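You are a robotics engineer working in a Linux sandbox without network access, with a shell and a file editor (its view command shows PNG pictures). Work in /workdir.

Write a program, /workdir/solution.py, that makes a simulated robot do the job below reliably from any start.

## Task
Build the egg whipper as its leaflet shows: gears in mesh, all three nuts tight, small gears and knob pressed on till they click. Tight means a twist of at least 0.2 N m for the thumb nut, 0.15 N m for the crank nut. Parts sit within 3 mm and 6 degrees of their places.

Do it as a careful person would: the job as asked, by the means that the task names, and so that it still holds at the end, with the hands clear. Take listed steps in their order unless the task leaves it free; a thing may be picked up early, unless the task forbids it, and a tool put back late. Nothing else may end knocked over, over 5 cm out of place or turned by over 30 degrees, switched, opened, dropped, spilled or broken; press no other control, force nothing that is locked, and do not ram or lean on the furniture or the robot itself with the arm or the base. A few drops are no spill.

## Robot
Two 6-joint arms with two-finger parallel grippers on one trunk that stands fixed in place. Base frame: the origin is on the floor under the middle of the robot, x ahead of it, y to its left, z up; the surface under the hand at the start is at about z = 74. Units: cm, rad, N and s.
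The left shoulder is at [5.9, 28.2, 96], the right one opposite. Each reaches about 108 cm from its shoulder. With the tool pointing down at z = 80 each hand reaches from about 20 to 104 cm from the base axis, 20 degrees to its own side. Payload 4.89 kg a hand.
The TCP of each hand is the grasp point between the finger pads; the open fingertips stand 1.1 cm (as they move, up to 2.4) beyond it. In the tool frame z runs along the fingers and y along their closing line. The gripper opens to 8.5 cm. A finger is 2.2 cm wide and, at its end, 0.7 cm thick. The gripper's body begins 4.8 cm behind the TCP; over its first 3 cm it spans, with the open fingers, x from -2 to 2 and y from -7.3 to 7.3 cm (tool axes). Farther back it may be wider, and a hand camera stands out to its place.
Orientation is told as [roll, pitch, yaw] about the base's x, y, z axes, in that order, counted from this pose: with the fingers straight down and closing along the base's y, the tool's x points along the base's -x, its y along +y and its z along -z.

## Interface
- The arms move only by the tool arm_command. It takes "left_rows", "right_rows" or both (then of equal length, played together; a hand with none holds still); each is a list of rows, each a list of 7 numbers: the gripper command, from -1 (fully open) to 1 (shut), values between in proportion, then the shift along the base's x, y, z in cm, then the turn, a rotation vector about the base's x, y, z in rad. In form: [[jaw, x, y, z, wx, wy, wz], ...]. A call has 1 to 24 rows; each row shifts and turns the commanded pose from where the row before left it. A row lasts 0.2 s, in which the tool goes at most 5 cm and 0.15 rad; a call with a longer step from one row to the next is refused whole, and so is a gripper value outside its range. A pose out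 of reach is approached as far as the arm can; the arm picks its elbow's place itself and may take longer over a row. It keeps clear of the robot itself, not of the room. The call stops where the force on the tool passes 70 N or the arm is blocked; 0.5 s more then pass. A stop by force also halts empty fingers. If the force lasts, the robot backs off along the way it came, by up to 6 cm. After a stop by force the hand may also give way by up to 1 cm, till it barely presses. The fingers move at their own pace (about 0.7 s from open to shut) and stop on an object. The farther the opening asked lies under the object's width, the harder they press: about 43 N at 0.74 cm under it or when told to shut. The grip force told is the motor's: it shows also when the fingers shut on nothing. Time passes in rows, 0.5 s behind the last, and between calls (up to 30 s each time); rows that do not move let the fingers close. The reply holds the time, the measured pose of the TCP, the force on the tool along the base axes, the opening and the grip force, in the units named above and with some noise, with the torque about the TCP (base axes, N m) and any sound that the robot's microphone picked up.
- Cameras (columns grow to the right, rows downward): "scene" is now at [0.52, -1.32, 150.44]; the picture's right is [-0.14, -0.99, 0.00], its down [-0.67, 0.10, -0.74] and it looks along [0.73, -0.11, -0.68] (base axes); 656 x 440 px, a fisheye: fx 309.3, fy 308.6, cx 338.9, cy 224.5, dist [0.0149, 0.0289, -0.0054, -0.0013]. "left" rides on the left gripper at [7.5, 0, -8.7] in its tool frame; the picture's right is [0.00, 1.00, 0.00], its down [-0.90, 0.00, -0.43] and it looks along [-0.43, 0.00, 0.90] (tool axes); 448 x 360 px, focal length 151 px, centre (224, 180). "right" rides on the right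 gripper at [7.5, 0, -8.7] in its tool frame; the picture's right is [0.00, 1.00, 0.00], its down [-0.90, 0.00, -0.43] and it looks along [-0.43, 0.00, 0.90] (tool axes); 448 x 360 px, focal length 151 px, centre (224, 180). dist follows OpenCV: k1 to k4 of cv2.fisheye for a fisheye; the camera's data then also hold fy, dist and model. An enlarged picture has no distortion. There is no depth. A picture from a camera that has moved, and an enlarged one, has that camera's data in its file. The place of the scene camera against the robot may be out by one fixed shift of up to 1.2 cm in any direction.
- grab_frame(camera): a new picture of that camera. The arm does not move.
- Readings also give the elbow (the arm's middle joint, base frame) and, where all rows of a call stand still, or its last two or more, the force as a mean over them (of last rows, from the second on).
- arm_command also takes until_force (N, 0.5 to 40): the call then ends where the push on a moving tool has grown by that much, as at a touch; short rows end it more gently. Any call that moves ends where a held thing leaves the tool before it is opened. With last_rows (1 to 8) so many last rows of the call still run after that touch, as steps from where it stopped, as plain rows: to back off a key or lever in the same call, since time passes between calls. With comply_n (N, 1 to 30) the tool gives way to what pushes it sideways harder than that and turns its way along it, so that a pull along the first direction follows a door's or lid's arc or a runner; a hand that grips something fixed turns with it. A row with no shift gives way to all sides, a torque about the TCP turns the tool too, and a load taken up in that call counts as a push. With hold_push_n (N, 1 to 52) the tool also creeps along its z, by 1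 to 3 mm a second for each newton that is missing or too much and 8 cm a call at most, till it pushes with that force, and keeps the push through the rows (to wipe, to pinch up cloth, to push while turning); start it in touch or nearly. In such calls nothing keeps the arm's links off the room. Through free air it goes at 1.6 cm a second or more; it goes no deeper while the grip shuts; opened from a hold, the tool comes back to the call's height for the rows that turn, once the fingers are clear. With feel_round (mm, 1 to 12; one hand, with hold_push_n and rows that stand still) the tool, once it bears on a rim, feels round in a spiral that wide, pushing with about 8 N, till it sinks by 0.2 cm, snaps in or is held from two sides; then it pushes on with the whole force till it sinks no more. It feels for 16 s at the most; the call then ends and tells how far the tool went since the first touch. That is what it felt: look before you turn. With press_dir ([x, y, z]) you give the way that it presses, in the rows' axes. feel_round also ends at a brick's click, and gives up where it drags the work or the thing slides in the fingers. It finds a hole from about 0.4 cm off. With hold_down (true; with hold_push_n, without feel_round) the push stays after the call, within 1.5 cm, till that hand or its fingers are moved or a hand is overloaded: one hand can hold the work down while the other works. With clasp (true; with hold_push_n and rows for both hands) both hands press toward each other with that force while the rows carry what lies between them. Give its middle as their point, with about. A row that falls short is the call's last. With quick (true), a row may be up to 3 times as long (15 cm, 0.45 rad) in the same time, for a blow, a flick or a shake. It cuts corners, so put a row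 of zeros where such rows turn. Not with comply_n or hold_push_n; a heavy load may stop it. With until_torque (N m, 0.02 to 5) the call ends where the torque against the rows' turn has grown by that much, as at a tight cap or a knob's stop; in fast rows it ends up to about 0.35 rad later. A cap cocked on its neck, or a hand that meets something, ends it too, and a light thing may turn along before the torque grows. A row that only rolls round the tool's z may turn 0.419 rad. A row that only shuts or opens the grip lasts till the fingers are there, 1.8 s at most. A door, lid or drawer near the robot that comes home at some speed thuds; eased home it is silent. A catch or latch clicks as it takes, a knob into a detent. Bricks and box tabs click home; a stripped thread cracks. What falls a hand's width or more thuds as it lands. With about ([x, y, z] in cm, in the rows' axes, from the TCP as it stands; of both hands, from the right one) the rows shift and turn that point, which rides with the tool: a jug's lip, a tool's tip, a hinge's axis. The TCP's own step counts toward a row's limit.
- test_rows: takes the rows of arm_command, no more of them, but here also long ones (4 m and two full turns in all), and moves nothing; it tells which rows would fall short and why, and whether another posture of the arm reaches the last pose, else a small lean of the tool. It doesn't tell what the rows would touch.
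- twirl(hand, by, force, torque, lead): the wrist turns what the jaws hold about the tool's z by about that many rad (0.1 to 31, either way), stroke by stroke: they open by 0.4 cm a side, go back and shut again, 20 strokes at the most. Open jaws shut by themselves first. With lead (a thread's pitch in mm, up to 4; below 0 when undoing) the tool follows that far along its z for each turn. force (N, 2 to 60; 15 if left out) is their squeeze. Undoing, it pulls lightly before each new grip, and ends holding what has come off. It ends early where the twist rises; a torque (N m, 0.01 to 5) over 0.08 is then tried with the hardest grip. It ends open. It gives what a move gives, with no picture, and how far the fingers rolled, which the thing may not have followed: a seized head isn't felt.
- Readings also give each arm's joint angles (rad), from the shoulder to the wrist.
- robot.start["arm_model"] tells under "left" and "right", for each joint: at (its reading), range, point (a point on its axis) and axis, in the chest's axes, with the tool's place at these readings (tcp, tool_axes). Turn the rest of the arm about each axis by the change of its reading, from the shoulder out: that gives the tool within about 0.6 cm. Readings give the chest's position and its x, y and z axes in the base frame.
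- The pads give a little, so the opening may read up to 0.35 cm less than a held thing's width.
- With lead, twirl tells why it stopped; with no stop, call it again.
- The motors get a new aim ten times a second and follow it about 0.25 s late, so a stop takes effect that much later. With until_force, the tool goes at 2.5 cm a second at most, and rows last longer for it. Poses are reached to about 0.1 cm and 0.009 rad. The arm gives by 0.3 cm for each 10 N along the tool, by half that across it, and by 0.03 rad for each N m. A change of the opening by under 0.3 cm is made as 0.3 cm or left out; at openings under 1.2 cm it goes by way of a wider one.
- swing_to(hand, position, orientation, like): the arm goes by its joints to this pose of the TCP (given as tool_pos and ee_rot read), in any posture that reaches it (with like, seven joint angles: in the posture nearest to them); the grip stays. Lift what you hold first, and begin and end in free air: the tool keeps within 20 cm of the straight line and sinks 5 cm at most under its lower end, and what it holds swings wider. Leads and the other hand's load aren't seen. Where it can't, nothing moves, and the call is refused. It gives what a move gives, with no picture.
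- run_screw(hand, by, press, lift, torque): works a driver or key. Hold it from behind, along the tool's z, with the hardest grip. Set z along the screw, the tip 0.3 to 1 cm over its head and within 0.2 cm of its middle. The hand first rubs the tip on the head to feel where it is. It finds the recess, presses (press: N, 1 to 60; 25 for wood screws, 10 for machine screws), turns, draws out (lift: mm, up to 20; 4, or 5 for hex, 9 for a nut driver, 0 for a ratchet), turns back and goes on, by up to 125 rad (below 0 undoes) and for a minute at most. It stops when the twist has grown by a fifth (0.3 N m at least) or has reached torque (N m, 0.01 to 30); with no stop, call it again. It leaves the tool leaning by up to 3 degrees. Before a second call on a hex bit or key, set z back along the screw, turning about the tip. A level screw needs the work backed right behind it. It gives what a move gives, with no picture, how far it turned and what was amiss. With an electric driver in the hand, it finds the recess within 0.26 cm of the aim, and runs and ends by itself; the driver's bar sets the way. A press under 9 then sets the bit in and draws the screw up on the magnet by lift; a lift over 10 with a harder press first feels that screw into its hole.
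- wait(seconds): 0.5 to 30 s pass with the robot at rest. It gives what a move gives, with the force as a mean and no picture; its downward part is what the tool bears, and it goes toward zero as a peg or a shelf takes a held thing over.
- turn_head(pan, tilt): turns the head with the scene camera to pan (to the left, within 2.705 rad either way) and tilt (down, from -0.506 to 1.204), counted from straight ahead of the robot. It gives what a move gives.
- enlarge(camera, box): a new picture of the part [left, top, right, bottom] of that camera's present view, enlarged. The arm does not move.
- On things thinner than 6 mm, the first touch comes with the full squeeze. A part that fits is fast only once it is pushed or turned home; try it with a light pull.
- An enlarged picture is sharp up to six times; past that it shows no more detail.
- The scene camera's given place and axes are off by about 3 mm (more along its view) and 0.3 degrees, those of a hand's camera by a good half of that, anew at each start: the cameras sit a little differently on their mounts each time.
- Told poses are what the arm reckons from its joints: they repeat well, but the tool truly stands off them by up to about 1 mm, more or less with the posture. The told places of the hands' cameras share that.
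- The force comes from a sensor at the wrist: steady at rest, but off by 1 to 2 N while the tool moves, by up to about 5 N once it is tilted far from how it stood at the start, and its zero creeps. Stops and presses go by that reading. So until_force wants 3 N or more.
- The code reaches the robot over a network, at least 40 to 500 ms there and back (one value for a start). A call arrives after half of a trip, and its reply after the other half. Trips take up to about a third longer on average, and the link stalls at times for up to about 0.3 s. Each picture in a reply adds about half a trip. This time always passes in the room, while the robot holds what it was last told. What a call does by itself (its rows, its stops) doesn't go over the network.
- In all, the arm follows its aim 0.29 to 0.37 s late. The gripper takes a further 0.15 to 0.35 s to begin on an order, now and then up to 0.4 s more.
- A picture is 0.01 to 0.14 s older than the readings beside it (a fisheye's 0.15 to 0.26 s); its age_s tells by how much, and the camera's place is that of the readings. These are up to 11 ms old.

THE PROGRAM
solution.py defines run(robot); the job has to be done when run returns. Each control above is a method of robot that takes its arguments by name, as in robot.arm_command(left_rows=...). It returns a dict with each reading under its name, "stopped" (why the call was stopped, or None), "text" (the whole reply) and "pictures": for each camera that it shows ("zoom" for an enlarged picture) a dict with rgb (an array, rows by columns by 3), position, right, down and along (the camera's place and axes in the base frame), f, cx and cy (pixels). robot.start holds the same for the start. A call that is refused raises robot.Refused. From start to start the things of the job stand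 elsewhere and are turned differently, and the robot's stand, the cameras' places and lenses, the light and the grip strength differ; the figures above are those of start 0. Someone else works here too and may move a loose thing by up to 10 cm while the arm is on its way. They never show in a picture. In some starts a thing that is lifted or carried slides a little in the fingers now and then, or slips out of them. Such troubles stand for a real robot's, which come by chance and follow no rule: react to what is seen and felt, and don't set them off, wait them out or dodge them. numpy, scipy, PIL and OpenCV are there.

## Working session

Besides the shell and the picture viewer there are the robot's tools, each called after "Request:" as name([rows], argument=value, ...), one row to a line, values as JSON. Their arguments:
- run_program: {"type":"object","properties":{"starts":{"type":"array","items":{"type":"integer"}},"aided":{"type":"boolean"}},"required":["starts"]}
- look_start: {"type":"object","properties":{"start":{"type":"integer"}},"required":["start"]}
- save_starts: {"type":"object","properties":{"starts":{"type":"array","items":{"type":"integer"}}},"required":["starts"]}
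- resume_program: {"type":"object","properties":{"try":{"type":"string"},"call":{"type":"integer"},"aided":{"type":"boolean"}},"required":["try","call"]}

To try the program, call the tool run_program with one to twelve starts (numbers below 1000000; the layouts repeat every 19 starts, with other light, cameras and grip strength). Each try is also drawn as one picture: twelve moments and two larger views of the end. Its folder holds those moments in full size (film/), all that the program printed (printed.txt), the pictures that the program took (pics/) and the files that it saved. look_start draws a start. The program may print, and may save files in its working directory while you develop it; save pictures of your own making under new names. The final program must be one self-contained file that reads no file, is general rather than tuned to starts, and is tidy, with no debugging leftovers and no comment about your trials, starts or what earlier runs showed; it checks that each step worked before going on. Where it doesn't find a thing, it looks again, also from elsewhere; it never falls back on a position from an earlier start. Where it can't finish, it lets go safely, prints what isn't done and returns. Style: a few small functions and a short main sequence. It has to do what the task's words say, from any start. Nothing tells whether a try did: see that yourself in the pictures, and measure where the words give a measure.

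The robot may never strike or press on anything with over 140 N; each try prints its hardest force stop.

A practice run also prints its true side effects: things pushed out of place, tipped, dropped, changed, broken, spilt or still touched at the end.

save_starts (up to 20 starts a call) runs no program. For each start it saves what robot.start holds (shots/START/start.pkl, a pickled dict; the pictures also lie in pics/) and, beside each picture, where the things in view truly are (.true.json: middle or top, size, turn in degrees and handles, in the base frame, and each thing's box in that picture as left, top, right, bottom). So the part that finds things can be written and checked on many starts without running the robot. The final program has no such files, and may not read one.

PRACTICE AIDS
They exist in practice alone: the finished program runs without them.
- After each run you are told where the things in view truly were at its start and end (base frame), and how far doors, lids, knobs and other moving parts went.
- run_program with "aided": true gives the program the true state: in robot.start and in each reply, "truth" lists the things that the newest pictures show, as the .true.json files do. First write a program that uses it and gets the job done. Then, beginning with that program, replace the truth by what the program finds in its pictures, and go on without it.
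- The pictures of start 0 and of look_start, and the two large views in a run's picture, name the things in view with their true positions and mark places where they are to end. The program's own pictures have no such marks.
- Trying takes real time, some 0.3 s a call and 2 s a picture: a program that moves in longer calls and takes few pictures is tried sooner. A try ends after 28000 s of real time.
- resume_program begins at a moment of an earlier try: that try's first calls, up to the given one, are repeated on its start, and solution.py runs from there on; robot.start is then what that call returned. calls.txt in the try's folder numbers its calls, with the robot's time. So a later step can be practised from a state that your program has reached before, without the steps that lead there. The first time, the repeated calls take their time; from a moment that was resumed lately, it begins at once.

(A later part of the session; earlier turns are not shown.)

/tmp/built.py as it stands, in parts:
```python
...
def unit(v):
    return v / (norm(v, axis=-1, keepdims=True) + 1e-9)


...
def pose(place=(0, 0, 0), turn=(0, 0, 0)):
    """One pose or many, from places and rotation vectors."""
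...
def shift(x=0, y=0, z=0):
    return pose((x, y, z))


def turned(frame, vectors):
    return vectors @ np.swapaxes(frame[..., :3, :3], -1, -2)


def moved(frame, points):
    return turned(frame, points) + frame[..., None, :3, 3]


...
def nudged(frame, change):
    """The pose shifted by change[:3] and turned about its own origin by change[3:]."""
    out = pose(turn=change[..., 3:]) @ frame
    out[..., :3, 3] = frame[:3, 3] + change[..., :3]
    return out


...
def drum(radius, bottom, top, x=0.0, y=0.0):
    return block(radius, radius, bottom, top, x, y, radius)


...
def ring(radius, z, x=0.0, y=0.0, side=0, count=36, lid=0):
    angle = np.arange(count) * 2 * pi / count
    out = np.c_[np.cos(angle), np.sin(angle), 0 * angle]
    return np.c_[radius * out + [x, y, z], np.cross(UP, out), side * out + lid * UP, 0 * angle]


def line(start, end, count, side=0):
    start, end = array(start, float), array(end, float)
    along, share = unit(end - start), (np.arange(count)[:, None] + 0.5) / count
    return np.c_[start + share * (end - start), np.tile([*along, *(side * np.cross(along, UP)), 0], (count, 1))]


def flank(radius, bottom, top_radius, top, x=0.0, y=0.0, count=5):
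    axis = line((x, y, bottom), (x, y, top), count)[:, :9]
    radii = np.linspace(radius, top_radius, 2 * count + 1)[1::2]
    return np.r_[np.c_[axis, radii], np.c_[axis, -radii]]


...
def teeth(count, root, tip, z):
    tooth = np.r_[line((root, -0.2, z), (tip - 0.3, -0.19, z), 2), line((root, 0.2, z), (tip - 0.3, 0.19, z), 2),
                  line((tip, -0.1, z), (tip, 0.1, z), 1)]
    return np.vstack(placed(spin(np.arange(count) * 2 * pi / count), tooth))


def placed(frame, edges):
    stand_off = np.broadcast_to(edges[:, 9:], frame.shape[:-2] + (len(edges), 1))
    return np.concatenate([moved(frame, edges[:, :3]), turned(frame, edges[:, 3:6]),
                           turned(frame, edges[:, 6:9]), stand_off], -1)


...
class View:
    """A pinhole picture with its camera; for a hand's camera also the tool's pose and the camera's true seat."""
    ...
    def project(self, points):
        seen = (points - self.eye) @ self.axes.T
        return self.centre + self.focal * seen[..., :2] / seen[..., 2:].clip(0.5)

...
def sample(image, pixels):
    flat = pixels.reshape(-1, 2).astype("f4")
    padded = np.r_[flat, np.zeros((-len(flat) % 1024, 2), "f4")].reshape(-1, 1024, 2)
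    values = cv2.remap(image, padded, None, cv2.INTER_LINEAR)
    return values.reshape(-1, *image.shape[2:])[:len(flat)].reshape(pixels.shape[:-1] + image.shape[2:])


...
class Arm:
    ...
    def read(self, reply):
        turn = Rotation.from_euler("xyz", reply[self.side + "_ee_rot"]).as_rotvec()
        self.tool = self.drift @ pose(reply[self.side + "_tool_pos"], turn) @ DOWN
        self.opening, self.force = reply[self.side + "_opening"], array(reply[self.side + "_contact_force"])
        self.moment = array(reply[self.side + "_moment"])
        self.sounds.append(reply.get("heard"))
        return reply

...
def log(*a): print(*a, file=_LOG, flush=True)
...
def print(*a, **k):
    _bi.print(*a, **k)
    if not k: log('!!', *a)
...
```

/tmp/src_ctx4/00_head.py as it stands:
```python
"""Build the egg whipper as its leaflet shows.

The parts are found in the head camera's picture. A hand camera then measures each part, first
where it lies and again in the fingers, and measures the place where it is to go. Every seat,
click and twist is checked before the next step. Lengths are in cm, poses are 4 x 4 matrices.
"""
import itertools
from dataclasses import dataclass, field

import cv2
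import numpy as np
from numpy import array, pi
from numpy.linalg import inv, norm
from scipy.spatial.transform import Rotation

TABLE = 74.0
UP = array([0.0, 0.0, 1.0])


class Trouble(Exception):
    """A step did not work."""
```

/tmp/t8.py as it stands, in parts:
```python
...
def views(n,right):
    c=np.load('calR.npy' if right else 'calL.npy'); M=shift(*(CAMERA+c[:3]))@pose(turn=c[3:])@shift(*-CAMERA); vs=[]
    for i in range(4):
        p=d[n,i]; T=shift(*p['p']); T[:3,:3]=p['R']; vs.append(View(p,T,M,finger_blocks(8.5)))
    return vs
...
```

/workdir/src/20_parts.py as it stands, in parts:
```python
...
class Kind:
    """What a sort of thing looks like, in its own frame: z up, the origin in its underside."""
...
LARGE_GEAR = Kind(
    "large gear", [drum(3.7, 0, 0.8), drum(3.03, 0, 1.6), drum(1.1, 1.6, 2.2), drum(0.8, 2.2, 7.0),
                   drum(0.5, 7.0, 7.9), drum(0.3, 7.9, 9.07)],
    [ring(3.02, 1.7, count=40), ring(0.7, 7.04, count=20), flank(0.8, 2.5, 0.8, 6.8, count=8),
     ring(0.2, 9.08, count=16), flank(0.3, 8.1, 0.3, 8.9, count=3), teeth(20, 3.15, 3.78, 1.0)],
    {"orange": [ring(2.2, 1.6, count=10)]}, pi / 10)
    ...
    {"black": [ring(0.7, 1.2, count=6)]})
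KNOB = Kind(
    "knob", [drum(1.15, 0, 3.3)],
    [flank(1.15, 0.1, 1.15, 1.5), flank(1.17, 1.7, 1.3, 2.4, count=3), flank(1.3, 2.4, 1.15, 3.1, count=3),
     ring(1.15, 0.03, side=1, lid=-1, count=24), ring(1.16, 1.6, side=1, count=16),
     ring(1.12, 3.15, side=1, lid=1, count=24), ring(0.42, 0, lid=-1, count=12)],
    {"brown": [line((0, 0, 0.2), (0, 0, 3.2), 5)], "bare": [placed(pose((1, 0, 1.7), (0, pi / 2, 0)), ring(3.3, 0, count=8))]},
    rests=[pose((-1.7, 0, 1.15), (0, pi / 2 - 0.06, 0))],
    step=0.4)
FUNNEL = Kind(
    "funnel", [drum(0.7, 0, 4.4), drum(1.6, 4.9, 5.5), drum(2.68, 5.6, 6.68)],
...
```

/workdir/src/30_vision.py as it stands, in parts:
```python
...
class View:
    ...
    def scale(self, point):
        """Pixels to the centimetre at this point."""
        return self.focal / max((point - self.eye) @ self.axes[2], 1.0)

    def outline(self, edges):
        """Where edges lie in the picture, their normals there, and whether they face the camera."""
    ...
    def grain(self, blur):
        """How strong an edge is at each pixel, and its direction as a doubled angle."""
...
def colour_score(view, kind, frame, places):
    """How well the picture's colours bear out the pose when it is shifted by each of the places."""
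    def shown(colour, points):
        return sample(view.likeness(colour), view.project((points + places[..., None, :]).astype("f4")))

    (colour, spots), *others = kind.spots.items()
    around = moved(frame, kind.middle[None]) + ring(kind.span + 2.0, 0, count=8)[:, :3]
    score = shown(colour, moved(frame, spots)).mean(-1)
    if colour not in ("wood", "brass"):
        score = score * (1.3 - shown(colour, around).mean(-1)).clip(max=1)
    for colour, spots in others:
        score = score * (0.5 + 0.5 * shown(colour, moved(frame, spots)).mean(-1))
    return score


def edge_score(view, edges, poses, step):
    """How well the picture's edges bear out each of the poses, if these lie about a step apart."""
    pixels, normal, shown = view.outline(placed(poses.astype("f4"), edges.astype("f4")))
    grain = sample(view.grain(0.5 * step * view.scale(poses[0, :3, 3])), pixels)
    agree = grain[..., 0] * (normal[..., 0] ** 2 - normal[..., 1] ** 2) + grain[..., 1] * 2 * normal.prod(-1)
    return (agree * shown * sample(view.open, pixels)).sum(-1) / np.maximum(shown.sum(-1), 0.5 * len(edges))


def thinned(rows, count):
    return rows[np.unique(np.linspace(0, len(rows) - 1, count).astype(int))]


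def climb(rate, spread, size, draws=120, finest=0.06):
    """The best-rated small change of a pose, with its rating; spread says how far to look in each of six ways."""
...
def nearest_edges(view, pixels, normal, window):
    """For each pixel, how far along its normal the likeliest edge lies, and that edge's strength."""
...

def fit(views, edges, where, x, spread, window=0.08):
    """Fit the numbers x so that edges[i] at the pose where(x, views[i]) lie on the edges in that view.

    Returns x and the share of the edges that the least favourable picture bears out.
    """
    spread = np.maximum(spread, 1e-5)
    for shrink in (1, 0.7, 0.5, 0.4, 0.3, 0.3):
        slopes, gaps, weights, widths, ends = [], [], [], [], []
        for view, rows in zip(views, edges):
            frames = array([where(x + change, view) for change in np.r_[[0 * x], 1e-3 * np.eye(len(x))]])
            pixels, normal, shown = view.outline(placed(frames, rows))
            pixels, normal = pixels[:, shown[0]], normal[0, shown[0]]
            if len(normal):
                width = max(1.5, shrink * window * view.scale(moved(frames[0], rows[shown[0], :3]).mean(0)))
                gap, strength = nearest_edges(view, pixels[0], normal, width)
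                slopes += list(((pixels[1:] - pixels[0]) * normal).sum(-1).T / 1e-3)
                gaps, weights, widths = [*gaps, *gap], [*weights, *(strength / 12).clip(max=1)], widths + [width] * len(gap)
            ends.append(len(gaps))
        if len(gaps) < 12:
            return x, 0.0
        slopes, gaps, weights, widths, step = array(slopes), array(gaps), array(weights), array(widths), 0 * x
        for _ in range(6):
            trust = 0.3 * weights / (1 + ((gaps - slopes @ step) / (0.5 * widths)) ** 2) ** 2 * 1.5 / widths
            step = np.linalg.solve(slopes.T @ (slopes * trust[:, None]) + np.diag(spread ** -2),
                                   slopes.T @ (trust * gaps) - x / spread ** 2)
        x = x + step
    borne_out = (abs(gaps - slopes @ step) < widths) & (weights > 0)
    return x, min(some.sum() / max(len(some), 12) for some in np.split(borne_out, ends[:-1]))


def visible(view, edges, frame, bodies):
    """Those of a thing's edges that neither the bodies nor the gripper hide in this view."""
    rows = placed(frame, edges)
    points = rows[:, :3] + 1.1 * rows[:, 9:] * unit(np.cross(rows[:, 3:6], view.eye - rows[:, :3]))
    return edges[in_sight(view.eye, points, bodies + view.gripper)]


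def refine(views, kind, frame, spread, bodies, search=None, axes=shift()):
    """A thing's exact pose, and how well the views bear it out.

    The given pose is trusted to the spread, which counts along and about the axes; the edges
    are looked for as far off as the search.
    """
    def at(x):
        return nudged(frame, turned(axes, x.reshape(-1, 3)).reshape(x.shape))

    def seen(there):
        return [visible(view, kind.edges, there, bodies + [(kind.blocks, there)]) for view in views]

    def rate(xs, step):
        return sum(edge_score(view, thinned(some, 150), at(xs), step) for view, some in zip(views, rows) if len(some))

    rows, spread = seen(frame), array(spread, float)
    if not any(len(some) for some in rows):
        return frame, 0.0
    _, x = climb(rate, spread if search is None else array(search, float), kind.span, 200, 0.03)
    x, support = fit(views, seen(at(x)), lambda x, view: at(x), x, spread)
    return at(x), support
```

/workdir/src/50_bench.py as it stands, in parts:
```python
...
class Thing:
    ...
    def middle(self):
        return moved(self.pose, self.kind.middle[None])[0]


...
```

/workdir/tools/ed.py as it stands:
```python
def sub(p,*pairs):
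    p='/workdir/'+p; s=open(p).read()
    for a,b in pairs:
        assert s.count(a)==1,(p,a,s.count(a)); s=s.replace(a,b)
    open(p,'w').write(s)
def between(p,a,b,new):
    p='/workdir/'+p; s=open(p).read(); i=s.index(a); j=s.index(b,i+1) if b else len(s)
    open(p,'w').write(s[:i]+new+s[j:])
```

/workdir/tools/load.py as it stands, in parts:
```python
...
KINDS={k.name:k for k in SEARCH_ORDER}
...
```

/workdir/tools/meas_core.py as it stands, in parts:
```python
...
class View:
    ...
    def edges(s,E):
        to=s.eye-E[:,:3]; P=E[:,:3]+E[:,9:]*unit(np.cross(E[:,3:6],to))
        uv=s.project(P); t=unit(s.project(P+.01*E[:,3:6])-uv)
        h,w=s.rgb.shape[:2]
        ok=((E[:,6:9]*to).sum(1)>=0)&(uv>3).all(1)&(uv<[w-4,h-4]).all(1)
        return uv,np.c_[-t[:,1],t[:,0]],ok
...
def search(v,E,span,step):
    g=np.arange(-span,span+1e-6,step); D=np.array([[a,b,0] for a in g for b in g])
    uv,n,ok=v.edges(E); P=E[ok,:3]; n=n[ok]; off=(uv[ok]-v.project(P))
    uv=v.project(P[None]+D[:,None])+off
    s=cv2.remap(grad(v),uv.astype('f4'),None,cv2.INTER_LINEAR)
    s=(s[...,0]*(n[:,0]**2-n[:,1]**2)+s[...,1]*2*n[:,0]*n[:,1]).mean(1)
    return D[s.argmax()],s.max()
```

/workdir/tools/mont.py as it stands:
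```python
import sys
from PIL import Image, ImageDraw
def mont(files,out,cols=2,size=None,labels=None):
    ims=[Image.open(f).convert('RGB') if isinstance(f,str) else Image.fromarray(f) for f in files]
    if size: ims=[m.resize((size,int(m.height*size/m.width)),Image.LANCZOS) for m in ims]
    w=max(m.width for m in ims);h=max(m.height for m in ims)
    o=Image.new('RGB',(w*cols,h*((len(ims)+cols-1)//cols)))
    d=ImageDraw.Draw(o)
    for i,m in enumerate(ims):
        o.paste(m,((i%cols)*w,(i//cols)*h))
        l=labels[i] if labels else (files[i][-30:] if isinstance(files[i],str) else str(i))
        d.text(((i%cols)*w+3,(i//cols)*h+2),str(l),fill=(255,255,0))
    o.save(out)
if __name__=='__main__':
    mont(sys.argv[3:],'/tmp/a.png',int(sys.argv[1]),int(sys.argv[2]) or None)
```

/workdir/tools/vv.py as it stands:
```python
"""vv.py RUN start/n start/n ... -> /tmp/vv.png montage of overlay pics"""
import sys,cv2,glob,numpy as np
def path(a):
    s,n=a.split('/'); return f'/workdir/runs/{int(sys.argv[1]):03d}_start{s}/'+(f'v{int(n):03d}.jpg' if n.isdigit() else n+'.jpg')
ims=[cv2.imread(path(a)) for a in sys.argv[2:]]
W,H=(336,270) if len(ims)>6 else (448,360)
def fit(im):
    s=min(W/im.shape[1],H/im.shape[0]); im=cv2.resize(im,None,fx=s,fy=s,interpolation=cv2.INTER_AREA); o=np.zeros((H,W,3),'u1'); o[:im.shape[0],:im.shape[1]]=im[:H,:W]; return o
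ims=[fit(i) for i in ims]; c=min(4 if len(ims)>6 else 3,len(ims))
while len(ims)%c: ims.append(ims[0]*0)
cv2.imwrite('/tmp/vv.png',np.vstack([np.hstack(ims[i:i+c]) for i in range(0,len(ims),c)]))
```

```bash
cd /workdir && grep -n "step 12" -A200 runs/019_start7/log.txt | cut -c1-220 | head -50; echo; grep -n "step 12" -A200 runs/019_start1/log.txt | cut -c1-220 | head -60; echo;  grep -n "step 13" -A200 runs/019_start4/log.txt | cut -c1-220 | head -60
```

```text
225:-- step 12 crank call 289
226-  v106 fit crank n=1 sup=0.89 at [66.707  0.567 73.989] d=[-0.003 -0.04  -0.011] tilt=[0. 0.] dyaw=-0.001
227-  pick left crank [66.707  0.567 73.989] tilt 0
228-  v107 fit crank n=2 sup=0.93 at [66.7    0.547 73.985] d=[-0.007 -0.019 -0.004] tilt=[ 0. -0.] dyaw=-0.000
229-  v108 fit crank n=1 sup=0.91 at [66.717  0.542 74.004] d=[-0.017 -0.011 -0.   ] tilt=[ 0.001 -0.005] dyaw=0.002
230-  held open=1.98
231-  v109 fit bridge n=1 sup=0.91 at [52.476 -5.537 86.422] d=[-0.012 -0.028  0.   ] tilt=[-0.  0.] dyaw=-0.009
232-  v110 fit large gear n=1 sup=0.69 at [56.529 -8.415 83.725] d=[-0.1  -0.06  0.  ] tilt=[-0. -0.] dyaw=0.000
233-  v111 fit crank n=1 sup=0.89 at [ 56.273 -18.124  95.785] d=[ 0.003 -0.002  0.001] tilt=[-0.001 -0.003] dyaw=0.000
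234-  v112 fit crank n=1 sup=0.87 at [56.516 -8.406 93.823] d=[-0.002  0.001 -0.005] tilt=[-0.     0.001] dyaw=-0.001
235-  lined [-0.012  0.01 ] [-0.845 -0.18  -3.459]
236-  #306 r876 arm_c {'until_force': 6.0} z=93.35 F=[0.2 0.6 1.2] M=[-0.06  0.    0.  ] open=1.98 stopped in row 13 (left hand): FORCE 
237-  left [0.043 0.001 0.006] True
238-  v113 fit crank n=1 sup=0.47 at [56.571 -8.432 90.87 ] d=[ 0.043 -0.016  0.105] tilt=[0.    0.002] dyaw=0.017
239-!! Trouble: the crank does not sit in its place.
240-  #310 r881 wait {'seconds': 0.5} z=111.93 F=[ 0.1 -0.2 -0.3] M=[ 0.02 -0.01 -0.01] open=2.56  
241-  #311 r881 wait {'seconds': 0.5} z=111.93 F=[ 0.3 -0.2  0. ] M=[ 0.01  0.03 -0.02] open=2.56  
242:-- step 12 crank call 311
243-  v114 fit crank n=1 sup=0.00 at [57.422 -7.896 74.   ] d=[0. 0. 0.] tilt=[0. 0.] dyaw=-0.000
244-  v115 fit crank n=1 sup=0.17 at [ 52.149 -13.972  74.003] d=[-0.039  0.269  0.003] tilt=[-0.  0.] dyaw=0.045
245-  v116 overview
246-!! Trouble: the right camera cannot get a view.
247-  #338 r921 wait {'seconds': 0.5} z=102.98 F=[ 0.   0.2 -0.6] M=[-0.04 -0.04  0.  ] open=3.36  
248-  #339 r922 wait {'seconds': 0.5} z=102.98 F=[-0.2  0.3 -0.6] M=[-0.05 -0.06 -0.02] open=3.36  
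249:-- step 12 crank call 339
250-!! Trouble: the right camera cannot get a view.
251-  #340 r922 wait {'seconds': 0.5} z=102.98 F=[ 0.2  0.5 -0.5] M=[-0.07  0.   -0.01] open=3.36  
252-  #341 r923 wait {'seconds': 0.5} z=102.98 F=[ 0.1  0.2 -0.5] M=[-0.03 -0.01  0.  ] open=3.36  
253:-- step 12 crank call 341
254-!! Trouble: the right camera cannot get a view.
255-  #342 r924 wait {'seconds': 0.5} z=102.98 F=[ 0.   0.  -0.5] M=[-0.01 -0.04  0.  ] open=3.36  
256-  #343 r924 wait {'seconds': 0.5} z=102.98 F=[ 0.1  0.  -0.7] M=[-0.01 -0.03 -0.01] open=3.36  
257-!! Stopped: the right camera cannot get a view. Not mounted: crank, crank nut, knob, funnel, strainer.
258-END cpu 50 real 926

248:-- step 12 crank call 320
249-  v119 fit crank n=1 sup=0.93 at [90.841 19.014 73.966] d=[ 0.043 -0.024 -0.034] tilt=[ 0. -0.] dyaw=-0.002
250-  pick left crank [90.841 19.014 73.966] tilt 0
251-  v120 fit crank n=2 sup=0.84 at [90.849 19.02  73.95 ] d=[ 0.009  0.006 -0.015] tilt=[ 0. -0.] dyaw=0.000
252-  v121 fit crank n=1 sup=0.95 at [90.842 19.008 73.968] d=[-0.011  0.006 -0.017] tilt=[ 0.005 -0.   ] dyaw=-0.000
253-  held open=2.00
254-  v122 fit bridge n=1 sup=0.96 at [52.031 -2.121 86.413] d=[-0.08   0.002  0.002] tilt=[0. 0.] dyaw=-0.001
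255-  v123 fit large gear n=1 sup=0.65 at [47.759 -4.503 83.72 ] d=[-0.071 -0.146  0.   ] tilt=[-0.     0.001] dyaw=-0.000
256-  v124 fit crank n=1 sup=0.92 at [57.892 -3.125 95.733] d=[-0.002 -0.002 -0.004] tilt=[-0.001  0.002] dyaw=0.000
257-  v125 fit crank n=1 sup=0.92 at [47.755 -4.53  93.915] d=[-0.002 -0.001 -0.004] tilt=[0.004 0.001] dyaw=0.000
258-  lined [-0.002 -0.034] [-0.203  4.295 -4.844]
259-  #337 r839 arm_c {'until_force': 6.0} z=93.46 F=[0.1 0.6 0.7] M=[-0.01  0.    0.  ] open=2.00 stopped in row 13 (left hand): FORCE 
260-  left [0.113 0.014 0.089] True
261-  v126 fit crank n=1 sup=0.53 at [47.62  -4.466 90.834] d=[-0.137  0.03   0.074] tilt=[-0.004  0.001] dyaw=-0.053
262-   TRUE crank arm W [-4.645  5.691 17.582] yaw -172.0 tilt 11 [89.6, 93.5]
263-== s12 done: call 340 t=755.6 real=842
264--- step 13 crank nut call 340
265-  v127 fit crank nut n=1 sup=0.93 at [85.165 -0.272 74.007] d=[0.009 0.029 0.007] tilt=[-0. -0.] dyaw=-0.000
266-  pick right crank nut [85.165 -0.272 74.007] tilt 0
267-  v128 fit crank nut n=2 sup=0.85 at [85.168 -0.287 74.031] d=[ 0.004 -0.015  0.024] tilt=[-0. -0.] dyaw=-0.000
268-  v129 fit crank nut n=1 sup=0.88 at [85.201 -0.305 74.02 ] d=[ 0.008 -0.035  0.007] tilt=[-0.002 -0.001] dyaw=0.000
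269-  held open=2.39
270-  v130 fit bridge n=1 sup=0.99 at [52.301 -2.103 86.421] d=[0.269 0.018 0.008] tilt=[0. 0.] dyaw=0.000
271-  v131 fit large gear n=1 sup=0.47 at [48.07  -4.44  83.729] d=[0.041 0.047 0.001] tilt=[-0.     0.001] dyaw=0.000
272-!! Trouble: the large gear does not show well.
273-  #355 r857 wait {'seconds': 0.5} z=98.53 F=[-0.1 -0.8 -0.5] M=[ 0.12 -0.04 -0.04] open=2.39  
274-  #356 r858 wait {'seconds': 0.5} z=98.53 F=[-0.2 -0.8 -0.5] M=[ 0.11 -0.06 -0.04] open=2.39  
275-  v132 overview
276-  v133 fit crank nut n=1 sup=0.85 at [ 37.871 -52.953 109.29 ] d=[-0.     0.001  0.001] tilt=[0.005 0.001] dyaw=0.000
277-  v134 fit crank nut n=1 sup=0.87 at [ 56.104 -29.565  75.99 ] d=[-0.     0.     0.001] tilt=[-0.005  0.002] dyaw=0.000
278-  #369 r877 arm_c {'until_force': 5.0} z=76.73 F=[-0.6 -0.5  1.1] M=[ 0.11 -0.11 -0.03] open=2.39 stopped in row 10 (right hand): FORCE 
279-  set down at [ 55.965 -29.516  74.   ] axis [-0.005  0.002  1.   ]
280--- step 13 crank nut call 371
281-  v135 fit crank nut n=1 sup=0.69 at [ 55.878 -29.489  73.982] d=[-0.069  0.012 -0.018] tilt=[-0. -0.] dyaw=0.000
282-  pick right crank nut [ 55.878 -29.489  73.982] tilt 0
283-  v136 fit crank nut n=2 sup=0.66 at [ 55.887 -29.487  74.04 ] d=[0.009 0.003 0.059] tilt=[-0. -0.] dyaw=0.000
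284-  v137 fit crank nut n=1 sup=0.79 at [ 55.869 -29.504  74.076] d=[-0.012 -0.038 -0.014] tilt=[0.002 0.002] dyaw=-0.000
285-  held open=2.44
286-  v138 fit bridge n=1 sup=0.98 at [52.3   -2.066 86.422] d=[-0.     0.037  0.001] tilt=[0. 0.] dyaw=0.003
287-  v139 fit large gear n=1 sup=0.46 at [48.035 -4.43  83.73 ] d=[0.001 0.032 0.001] tilt=[0.    0.001] dyaw=-0.000
288-!! Trouble: the large gear does not show well.
289-  #385 r890 wait {'seconds': 0.5} z=98.49 F=[-0.3 -0.5 -0.3] M=[ 0.08 -0.09 -0.03] open=2.44  
290-  #386 r891 wait {'seconds': 0.5} z=98.49 F=[-0.5 -0.5 -0.4] M=[ 0.08 -0.12 -0.04] open=2.44  
291-  v140 overview
292-  v141 fit crank nut n=1 sup=0.75 at [ 37.989 -52.948 109.459] d=[-0.002 -0.002 -0.001] tilt=[ 0.003 -0.002] dyaw=-0.000
293-  v142 fit crank nut n=1 sup=0.71 at [ 40.529 -21.023  76.044] d=[-0.    -0.002  0.   ] tilt=[-0.002  0.004] dyaw=0.000
294-  #399 r908 arm_c {'until_force': 5.0} z=76.69 F=[-0.5 -0.7  0.5] M=[ 0.11 -0.11 -0.02] open=2.44 stopped in row 9 (right hand): FORCE 
295-  set down at [ 40.578 -21.04   74.084] axis [-0.001  0.003  1.   ]
296--- step 13 crank nut call 401
297-  v143 fit crank nut n=1 sup=0.75 at [ 40.628 -21.012  73.982] d=[-0.011  0.004 -0.018] tilt=[-0. -0.] dyaw=0.000
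298-  pick right crank nut [ 40.628 -21.012  73.982] tilt 0
299-  v144 fit crank nut n=2 sup=0.75 at [ 40.63  -21.014  73.997] d=[ 0.002 -0.002  0.015] tilt=[-0. -0.] dyaw=0.000
300-  v145 fit crank nut n=1 sup=0.83 at [ 40.622 -21.034  74.014] d=[-0.012  0.004 -0.015] tilt=[-0.001 -0.   ] dyaw=0.000
301-  held open=2.39
302-  v146 fit bridge n=1 sup=1.00 at [52.301 -2.086 86.421] d=[ 0.    -0.02  -0.001] tilt=[0. 0.] dyaw=-0.000
303-  v147 fit large gear n=1 sup=0.47 at [48.078 -4.423 83.729] d=[0.043 0.058 0.001] tilt=[0.    0.001] dyaw=0.000
304-!! Trouble: the large gear does not show well.
305-  #415 r922 wait {'seconds': 0.5} z=98.51 F=[-0.5 -0.7  0.1] M=[ 0.13 -0.12 -0.05] open=2.39  
306-  #416 r922 wait {'seconds': 0.5} z=98.51 F=[-0.2 -0.4  0.2] M=[ 0.08 -0.07 -0.05] open=2.39  
307-  v148 overview

252:-- step 13 crank nut call 333
253-  v125 fit crank nut n=1 sup=0.77 at [67.674  6.224 74.008] d=[ 0.003 -0.014  0.008] tilt=[ 0. -0.] dyaw=-0.000
254-  pick left crank nut [67.674  6.224 74.008] tilt 0
255-  v126 fit crank nut n=2 sup=0.77 at [67.675  6.223 74.025] d=[ 0.001 -0.002  0.017] tilt=[-0.  0.] dyaw=-0.000
256-  v127 fit crank nut n=1 sup=0.77 at [67.664  6.193 74.042] d=[-0.003 -0.027 -0.002] tilt=[-0.001  0.004] dyaw=-0.000
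257-  held open=2.48
258-  v128 fit bridge n=1 sup=0.96 at [51.394  1.245 86.435] d=[-0.017  0.006  0.005] tilt=[ 0. -0.] dyaw=0.002
259-  v129 fit large gear n=1 sup=0.83 at [52.504 -3.621 83.737] d=[ 0.001 -0.02  -0.   ] tilt=[0. 0.] dyaw=0.000
260-  v130 fit crank nut n=1 sup=0.85 at [59.809 -4.738 95.853] d=[-0.002  0.    -0.001] tilt=[ 0.003 -0.004] dyaw=-0.000
261-  v131 fit crank nut n=1 sup=0.88 at [52.592 -3.698 93.852] d=[-0.002 -0.002 -0.001] tilt=[-0.004 -0.002] dyaw=-0.000
262-  v132 fit crank nut n=1 sup=0.88 at [52.503 -3.589 93.851] d=[-0.001 -0.001 -0.   ] tilt=[-0.005 -0.001] dyaw=-0.000
263-  lined [-0.003  0.031] [ 1.289 -5.471 -4.063]
264-  #352 r948 arm_c {'until_force': 6.0} z=94.99 F=[ 0.7 -0.7  1.6] M=[0.04 0.01 0.04] open=2.45 stopped in row 7 (left hand): FORCE 
265-  left [ 0.018 -0.006  0.595] True
266-  #355 r1060 twirl {'hand': 'left', 'by': 31.0, 'torque': 0.22, 'lead': 1.25} z=94.81 F=[ 0.6 -0.6  0.9] M=[0.08 0.09 0.02] open=3.77  [('fingers rolled', 19.024), ('strokes', 7)]
267-  #356 r1157 twirl {'hand': 'left', 'by': 31.0, 'torque': 0.22, 'lead': 1.25} z=94.74 F=[ 0.7 -0.5  1.1] M=[0.06 0.11 0.  ] open=3.77  [('fingers rolled', 15.708), ('strokes', 6)]
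268-  #357 r1264 twirl {'hand': 'left', 'by': 31.0, 'torque': 0.22, 'lead': 1.25} z=94.81 F=[ 0.7 -0.7  0.7] M=[0.12 0.1  0.02] open=3.71 the twist at the wrist rose to the torque asked for [('fingers rolled', 9.529), ('
269-  #360 r1299 twirl {'hand': 'left', 'by': 5.185139251013817} z=94.84 F=[ 0.7 -1.   0.9] M=[0.18 0.12 0.02] open=3.71  [('fingers rolled', 5.184), ('strokes', 3)]
270-  v133 fit crank nut n=1 sup=0.80 at [52.565 -3.641 91.854] d=[ 0.059 -0.02   0.078] tilt=[ 0.001 -0.   ] dyaw=-0.000
271-== s13 done: call 363 t=1164.6 real=1302
272--- step 14 knob call 363
273-  v134 fit knob n=1 sup=0.38 at [69.58  44.45  75.143] d=[ 0.12  -0.185 -0.007] tilt=[-0.551 -0.833] dyaw=0.072
274-  v135 fit knob n=1 sup=0.58 at [67.697 41.922 75.356] d=[ 0.247 -0.104  0.008] tilt=[0.679 0.732] dyaw=-0.091
275-  v136 overview
276-  pick left knob [67.697 41.922 75.356] tilt 49
277-  v137 fit knob n=2 sup=0.32 at [67.772 41.977 75.349] d=[ 0.075  0.055 -0.007] tilt=[0.69  0.721] dyaw=-0.016
278-!! Trouble: the knob has moved.
279-  #378 r1321 wait {'seconds': 0.5} z=112.09 F=[0.3 0.4 0.2] M=[-0.06  0.06  0.02] open=0.00  
280-  #379 r1321 wait {'seconds': 0.5} z=112.09 F=[0.3 0.5 0.5] M=[-0.07  0.06  0.01] open=0.00  
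281--- step 14 knob call 379
282-  v138 fit knob n=1 sup=0.59 at [67.77  42.039 75.142] d=[ 0.042 -0.015 -0.008] tilt=[0.697 0.714] dyaw=-0.004
283-  v139 fit knob n=1 sup=0.69 at [69.998 44.293 75.341] d=[-0.022 -0.127 -0.006] tilt=[-0.682 -0.729] dyaw=0.017
284-  v140 overview
285-  pick left knob [69.998 44.293 75.341] tilt 49
286-  v141 fit knob n=2 sup=0.32 at [69.997 44.293 75.355] d=[-0.    -0.     0.013] tilt=[-0.682 -0.729] dyaw=0.000
287-!! Trouble: the knob has moved.
288-  #393 r1338 wait {'seconds': 0.5} z=112.09 F=[0.  0.1 0.6] M=[-0.04  0.   -0.01] open=0.00  
289-  #394 r1339 wait {'seconds': 0.5} z=112.09 F=[-0.3  0.1  0.5] M=[-0.04 -0.03  0.  ] open=0.00  
290--- step 14 knob call 394
291-  v142 fit knob n=1 sup=0.82 at [69.942 44.213 75.149] d=[ 0.161 -0.171 -0.001] tilt=[-0.685 -0.726] dyaw=-0.025
292-  v143 fit knob n=1 sup=0.70 at [67.72  41.925 75.366] d=[ 0.14  -0.008  0.018] tilt=[0.681 0.73 ] dyaw=-0.018
293-  v144 overview
294-  pick left knob [69.942 44.213 75.149] tilt 39
295-  v145 fit knob n=2 sup=0.51 at [69.946 44.212 75.18 ] d=[ 0.004 -0.001  0.031] tilt=[-0.686 -0.725] dyaw=-0.001
296-!! Trouble: the knob has moved.
297-  #408 r1356 wait {'seconds': 0.5} z=112.09 F=[-0.1  0.7  0.1] M=[-0.09 -0.02 -0.01] open=0.00  
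298-  #409 r1356 wait {'seconds': 0.5} z=112.09 F=[-0.3  0.9  0.1] M=[-0.13 -0.05 -0.02] open=0.00  
299--- step 14 knob call 409
300-  v146 fit knob n=1 sup=0.84 at [69.931 44.193 75.142] d=[ 0.134 -0.147 -0.008] tilt=[-0.686 -0.725] dyaw=-0.020
301-  v147 fit knob n=1 sup=0.60 at [67.705 41.907 75.359] d=[0.122 0.005 0.011] tilt=[0.682 0.729] dyaw=-0.015
302-  v148 overview
303-  pick left knob [69.931 44.193 75.142] tilt 39
304-  v149 fit knob n=2 sup=0.47 at [69.932 44.195 75.158] d=[0.001 0.002 0.016] tilt=[-0.686 -0.725] dyaw=0.001
305-!! Trouble: the knob has moved.
306-  #423 r1375 wait {'seconds': 0.5} z=112.09 F=[0.3 0.2 0.6] M=[-0.02  0.04 -0.01] open=0.00  
307-  #424 r1376 wait {'seconds': 0.5} z=112.09 F=[0.3 0.1 0.4] M=[-0.01  0.05  0.  ] open=0.00  
308-!! Stopped: the knob has moved. Not mounted: knob, funnel, strainer.
309-END cpu 57 real 1378
```

```bash
cd /workdir && python3 tools/vv.py 19 0/137 0/138 0/140 0/141 0/143 0/144 4/134 4/135 4/142 4/145 4/146 4/149
```

```text
(no output)
```

View /tmp/vv.png

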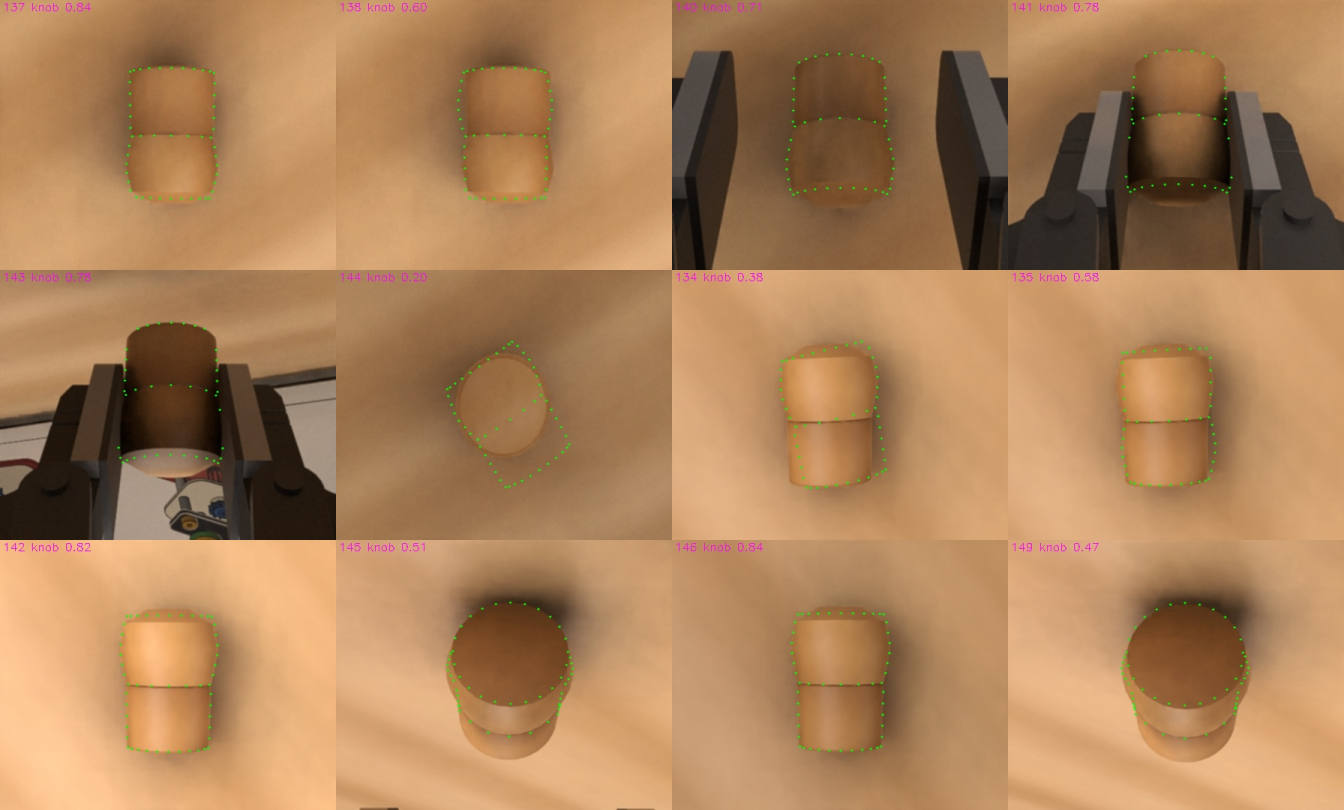

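```bash
cd /workdir && cat >> tools/load.py <<'E'
def ff(run,s,n):
    vs,name,frame,spread,bodies,F=pickle.load(open(f'/workdir/runs/{run:03d}_start{s}/f{n:03d}.pkl','rb'))[:6]; out=[]
    for rgb,eye,axes,focal,centre,tool,gr in vs:
        v=View.__new__(View); v.rgb=rgb.astype('f4'); v.eye,v.axes,v.focal,v.centre,v.tool,v.gripper=eye,axes,focal,centre,tool,gr; v.open=np.ones(rgb.shape[:2],'f4'); v.cache={}; out.append(v)
    return out,KINDS[name],frame,spread,bodies,F
E
cat > /tmp/k.py <<'E'
exec(open('/workdir/tools/load.py').read())
ims=[]
for s,n in ((4,146),(4,142),(0,137)):
    vs,k,fr,sp,b,F=ff(19,s,n); v=vs[-1]
    ax=F[:3,2]; side=unit(np.cross(ax,v.eye-F[:3,3]))
    zs=np.arange(-.4,3.8,.01); rs=np.arange(-1.7,1.7,.01)
    P=F[:3,3]+zs[:,None,None]*ax+rs[None,:,None]*side
    im=sample(v.rgb,v.project(P.reshape(-1,3)).reshape(len(zs),len(rs),2)); im=((im-im.mean())*2+128).clip(0,255).astype('u1')
    for z in np.arange(0,3.6,.5): cv2.line(im,(0,int((z+.4)*100)),(15,int((z+.4)*100)),(0,255,0))
    for r in (-1.3,-1.15,-1,1,1.15,1.3): cv2.line(im,(int((r+1.7)*100),0),(int((r+1.7)*100),15),(0,255,0))
    ims.append(im); print(moved(inv(F),v.eye[None]))
cv2.imwrite('/tmp/k.png',cv2.resize(np.hstack(ims)[...,::-1],None,fx=1.4,fy=1.4))
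E
OMP_NUM_THREADS=1 python3 /tmp/k.py
```

```text
[[-20.256   0.108   2.573]]
[[-20.378   0.099   2.586]]
[[-20.842   0.427   2.59 ]]
```

View /tmp/k.png

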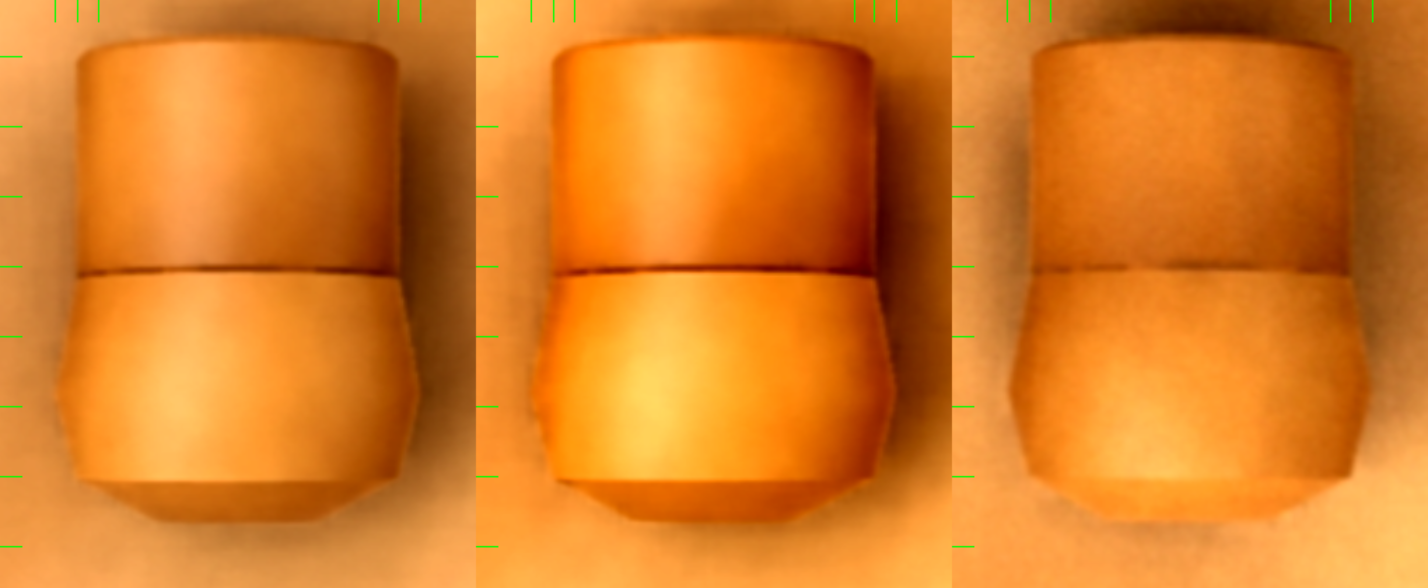

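```bash
cd /workdir && cp -r src /tmp/src_ctx5 && cat > /tmp/e1.py <<'E'
exec(open('/workdir/tools/ed.py').read())
sub('src/00_head.py',('import itertools\n','import itertools\nfrom contextlib import suppress\n'),
 ('''    """A step did not work."""
''','''    """A step did not work."""


class NoWay(Trouble):
    """An arm cannot get to where it is wanted."""
'''))
between('src/20_parts.py','KNOB = Kind(','FUNNEL = Kind(','''KNOB = Kind(
    "knob", [drum(1.14, 0, 3.0), drum(0.7, 3.0, 3.25)],
    [flank(1.15, 0.1, 1.15, 1.45), flank(1.16, 1.6, 1.3, 2.36, count=4), flank(1.3, 2.4, 1.15, 2.98, count=4),
     flank(1.1, 3.03, 0.62, 3.28, count=3), ring(1.15, 0, side=1, lid=-1, count=24), ring(1.15, 1.55, side=1, count=16),
     ring(1.3, 2.38, side=-1, lid=0.2, count=24), ring(1.14, 3.0, side=1, lid=1, count=24), ring(0.42, 0, lid=-1, count=12)],
    {"brown": [line((0, 0, 0.2), (0, 0, 3.2), 5)]}, rests=[pose((-1.7, 0, 1.15), (0, pi / 2 - 0.06, 0)), shift()], step=0.4)
''')
sub('src/20_parts.py',('''     ring(0.2, 9.08, count=16), flank(0.3, 8.1, 0.3, 8.9, count=3), teeth(20, 3.15, 3.78, 1.0)],''',
 '''     ring(0.2, 9.08, count=24), ring(0.3, 8.98, side=-1, lid=0.2, count=24), flank(0.3, 8.1, 0.3, 8.9, count=3),
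     teeth(20, 3.15, 3.78, 1.0)],'''))
sub('src/30_vision.py',('''        score = score * (1.3 - shown(colour, around).mean(-1)).clip(max=1)
''','''        score = score * (1.3 - shown(colour, around).mean(-1)).clip(max=1)
    if colour == "brown":
        score = score * (0.5 + 0.5 * shown("bare", around * [1, 1, 0] + TABLE * UP).mean(-1))
'''))
between('src/30_vision.py','def fit(views','def visible(','''def fit(views, edges, where, x, spread, window=0.08):
    """Fit the numbers x so that edges[i] at the pose where(x, views[i]) lie on the edges in that view."""
    spread = np.maximum(spread, 1e-5)
    for shrink in (1, 0.7, 0.5, 0.4, 0.3, 0.3):
        slopes, gaps, weights, widths = [], [], [], []
        for view, rows in zip(views, edges):
            frames = array([where(x + change, view) for change in np.r_[[0 * x], 1e-3 * np.eye(len(x))]])
            pixels, normal, shown = view.outline(placed(frames, rows))
            pixels, normal = pixels[:, shown[0]], normal[0, shown[0]]
            if len(normal):
                width = max(1.5, shrink * window * view.scale(moved(frames[0], rows[shown[0], :3]).mean(0)))
                gap, strength = nearest_edges(view, pixels[0], normal, width)
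                slopes += list(((pixels[1:] - pixels[0]) * normal).sum(-1).T / 1e-3)
                gaps, weights, widths = [*gaps, *gap], [*weights, *(strength / 12).clip(max=1)], widths + [width] * len(gap)
        if len(gaps) < 12:
            break
        slopes, gaps, weights, widths, step = array(slopes), array(gaps), array(weights), array(widths), 0 * x
        for _ in range(6):
            trust = 0.3 * weights / (1 + ((gaps - slopes @ step) / (0.5 * widths)) ** 2) ** 2 * 1.5 / widths
            step = np.linalg.solve(slopes.T @ (slopes * trust[:, None]) + np.diag(spread ** -2),
                                   slopes.T @ (trust * gaps) - x / spread ** 2)
        x = x + step
    return x


def borne_out(view, edges, frame):
    """The share of the edges that the picture shows where the pose puts them."""
    pixels, normal, shown = view.outline(placed(frame, edges))
    if not shown.any():
        return 0.0
    width = max(1.5, 0.06 * view.scale(moved(frame, edges[shown, :3]).mean(0)))
    pixels, normal = pixels[shown], normal[shown]
    gap, strength = nearest_edges(view, pixels, normal, width)
    runs_along = agreement(sample(view.grain(1), pixels + gap[:, None] * normal), normal) > 0.03
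    return ((abs(gap) < width) & (strength > 0) & runs_along).sum() / max(shown.sum(), 12)


''')
sub('src/30_vision.py',('''def edge_score(view, edges, poses, step):''','''def agreement(grain, normal):
    return grain[..., 0] * (normal[..., 0] ** 2 - normal[..., 1] ** 2) + grain[..., 1] * 2 * normal.prod(-1)


def edge_score(view, edges, poses, step):'''),
('''    grain = sample(view.grain(0.5 * step * view.scale(poses[0, :3, 3])), pixels)
    agree = grain[..., 0] * (normal[..., 0] ** 2 - normal[..., 1] ** 2) + grain[..., 1] * 2 * normal.prod(-1)
''','''    agree = agreement(sample(view.grain(0.5 * step * view.scale(poses[0, :3, 3])), pixels), normal)
'''))
between('src/30_vision.py','def refine(',None,'''def refine(views, kind, frame, spread, bodies, search=None, axes=shift(), above=-1.0):
    """A thing's exact pose, and how well the least favourable view bears it out.

    The given pose is trusted to the spread, which counts along and about the axes. The thing's
    edges above the given height are looked for as far off as the search.
    """
    def at(x):
        return nudged(frame, turned(axes, x.reshape(-1, 3)).reshape(x.shape))

    def seen(there):
        return [visible(view, kind.edges[kind.edges[:, 2] > above], there, bodies + [(kind.blocks, there)]) for view in views]

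    def rate(xs, step):
        return sum(edge_score(view, thinned(some, 150), at(xs), step) for view, some in zip(views, rows) if len(some))

    rows, spread = seen(frame), array(spread, float)
    if not any(len(some) for some in rows):
        return frame, 0.0
    _, x = climb(rate, spread if search is None else array(search, float), kind.span, 200, 0.03)
    rows = seen(at(x))
    x = fit(views, rows, lambda x, view: at(x), x, spread)
    return at(x), min(borne_out(view, some, at(x)) for view, some in zip(views, rows))
''')
E
python3 /tmp/e1.py && cat > /tmp/a.py <<'E'
exec(open('/workdir/tools/load.py').read())
import re,collections
from multiprocessing import Pool
def job(a):
    cv2.setNumThreads(1); s,n,neg,tag=a; vs,k,fr,sp,b,F=ff(19,s,n); v=vs[-1]
    if neg is None:
        if k is KNOB or k is LARGE_GEAR: F,_=refine(vs,k,F,(.05,.05,.05,.004,.004,.02),b)
        return k.name+tag,'+',s,n,borne_out(v,visible(v,k.edges,F,b+[(k.blocks,F)]),F)
    k2=KINDS[neg]; c=moved(F,k.middle[None])[0]; G=k2.rests[0]; G=pose(c-moved(G,k2.middle[None])[0])@G
    G,sup=refine([v],k2,G,(.2,.2,.1,.004,.004,.08),[]); return neg,'-',s,n,sup
J=[]
for s in (0,1,4,7):
    for m in re.finditer(r'v(\d+) fit (.*?) n=(\d) sup=([\d.]+)',open(f'/workdir/runs/019_start{s}/log.txt').read()):
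        n=int(m[1])
        if m[2]=='knob' and s==0 and n>143:
            if n%2==0: J+=[(s,n,k,'') for k in ('knob','sleeve','crank nut','thumb nut','small gear')]
        elif not(m[2]=='base' and n<4): J.append((s,n,None,'h' if m[3]=='2' else ''))
R=Pool(2).map(job,J); D=collections.defaultdict(list)
for k,sg,s,n,m in R: D[k,sg].append((m,s,n))
for (k,sg),v in sorted(D.items()):
    v.sort(reverse=sg=='-'); print('%-12s%s %3d med %.2f '%(k,sg,len(v),v[len(v)//2][0]),' '.join('%.2f:%d/%d'%x for x in v[:6]))
E
OMP_NUM_THREADS=1 python3 /tmp/a.py
```

```text
base        +  36 med 0.98  0.58:7/86 0.71:4/90 0.78:1/94 0.79:0/89 0.82:4/18 0.85:1/18
beater      +  55 med 0.94  0.80:0/29 0.83:0/28 0.83:1/42 0.83:0/37 0.85:1/29 0.86:7/26
beaterh     +  10 med 1.00  0.95:0/24 0.96:4/34 0.97:7/31 0.98:1/37 0.99:1/33 1.00:0/32
bowl        +  27 med 0.88  0.28:0/11 0.47:7/9 0.50:1/9 0.55:4/9 0.68:0/12 0.69:0/13
bowlh       +   5 med 0.78  0.58:4/5 0.58:7/5 0.78:1/5 0.83:0/7 0.87:0/5
bridge      +  44 med 0.92  0.32:1/89 0.48:0/90 0.53:1/95 0.76:0/98 0.80:0/87 0.84:0/94
bridgeh     +   4 med 0.98  0.92:1/91 0.94:4/87 0.98:7/83 0.99:0/86
crank       +  25 med 0.93  0.00:7/114 0.17:7/115 0.49:7/113 0.55:4/124 0.56:0/121 0.60:1/126
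crank nut   +  31 med 0.98  0.88:4/127 0.90:1/135 0.91:0/136 0.92:0/135 0.92:1/129 0.92:1/151
crank nut   -  94 med 0.21  0.44:0/150 0.44:0/144 0.42:0/336 0.42:0/266 0.42:0/256 0.42:0/252
crank nuth  +   9 med 1.00  0.91:0/123 0.95:0/125 0.95:0/127 0.95:0/129 1.00:1/128 1.00:1/136
crankh      +   4 med 0.93  0.88:1/120 0.93:0/115 0.93:4/115 0.99:7/107
deck        +  67 med 0.98  0.88:7/77 0.88:0/20 0.89:0/21 0.90:0/22 0.90:4/55 0.91:1/19
deckh       +   4 med 0.97  0.96:1/15 0.96:4/15 0.97:7/14 0.97:0/16
knob        +  13 med 0.79  0.46:4/138 0.48:4/134 0.52:4/147 0.56:0/138 0.58:4/135 0.63:4/143
knob        -  94 med 0.27  0.45:0/214 0.42:0/290 0.39:0/262 0.39:0/246 0.37:0/330 0.37:0/294
knobh       +   5 med 0.81  0.54:4/137 0.71:4/141 0.81:4/149 0.83:4/145 0.84:0/140
large gear  +  32 med 0.75  0.59:4/67 0.61:0/64 0.61:7/62 0.62:4/63 0.63:7/61 0.63:7/63
large gearh +   4 med 0.83  0.78:0/59 0.81:1/64 0.83:7/56 0.83:4/62
sleeve      +  43 med 0.99  0.93:7/80 0.94:0/75 0.95:7/76 0.96:0/73 0.96:0/82 0.96:0/83
sleeve      -  94 med 0.22  0.66:0/214 0.47:0/296 0.43:0/250 0.42:0/252 0.38:0/280 0.38:0/264
sleeveh     +   8 med 1.00  1.00:0/69 1.00:0/77 1.00:1/73 1.00:1/82 1.00:4/71 1.00:4/79
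small gear  +  52 med 0.86  0.78:0/55 0.80:1/50 0.81:4/48 0.81:7/43 0.81:7/44 0.81:7/53
small gear  -  94 med 0.17  0.36:0/214 0.29:0/296 0.29:0/292 0.28:0/250 0.28:0/284 0.28:0/308
small gearh +   9 med 0.83  0.03:0/40 0.76:7/47 0.81:4/53 0.82:1/55 0.83:0/50 0.83:1/45
thumb nut   +  49 med 0.99  0.94:1/115 0.95:7/90 0.96:0/97 0.96:0/101 0.96:0/102 0.96:0/107
thumb nut   -  94 med 0.25  0.62:0/166 0.62:0/144 0.60:0/238 0.60:0/234 0.60:0/218 0.58:0/266
thumb nuth  +   8 med 1.00  0.97:0/96 0.99:1/101 1.00:0/106 1.00:1/111 1.00:4/96 1.00:4/105
```

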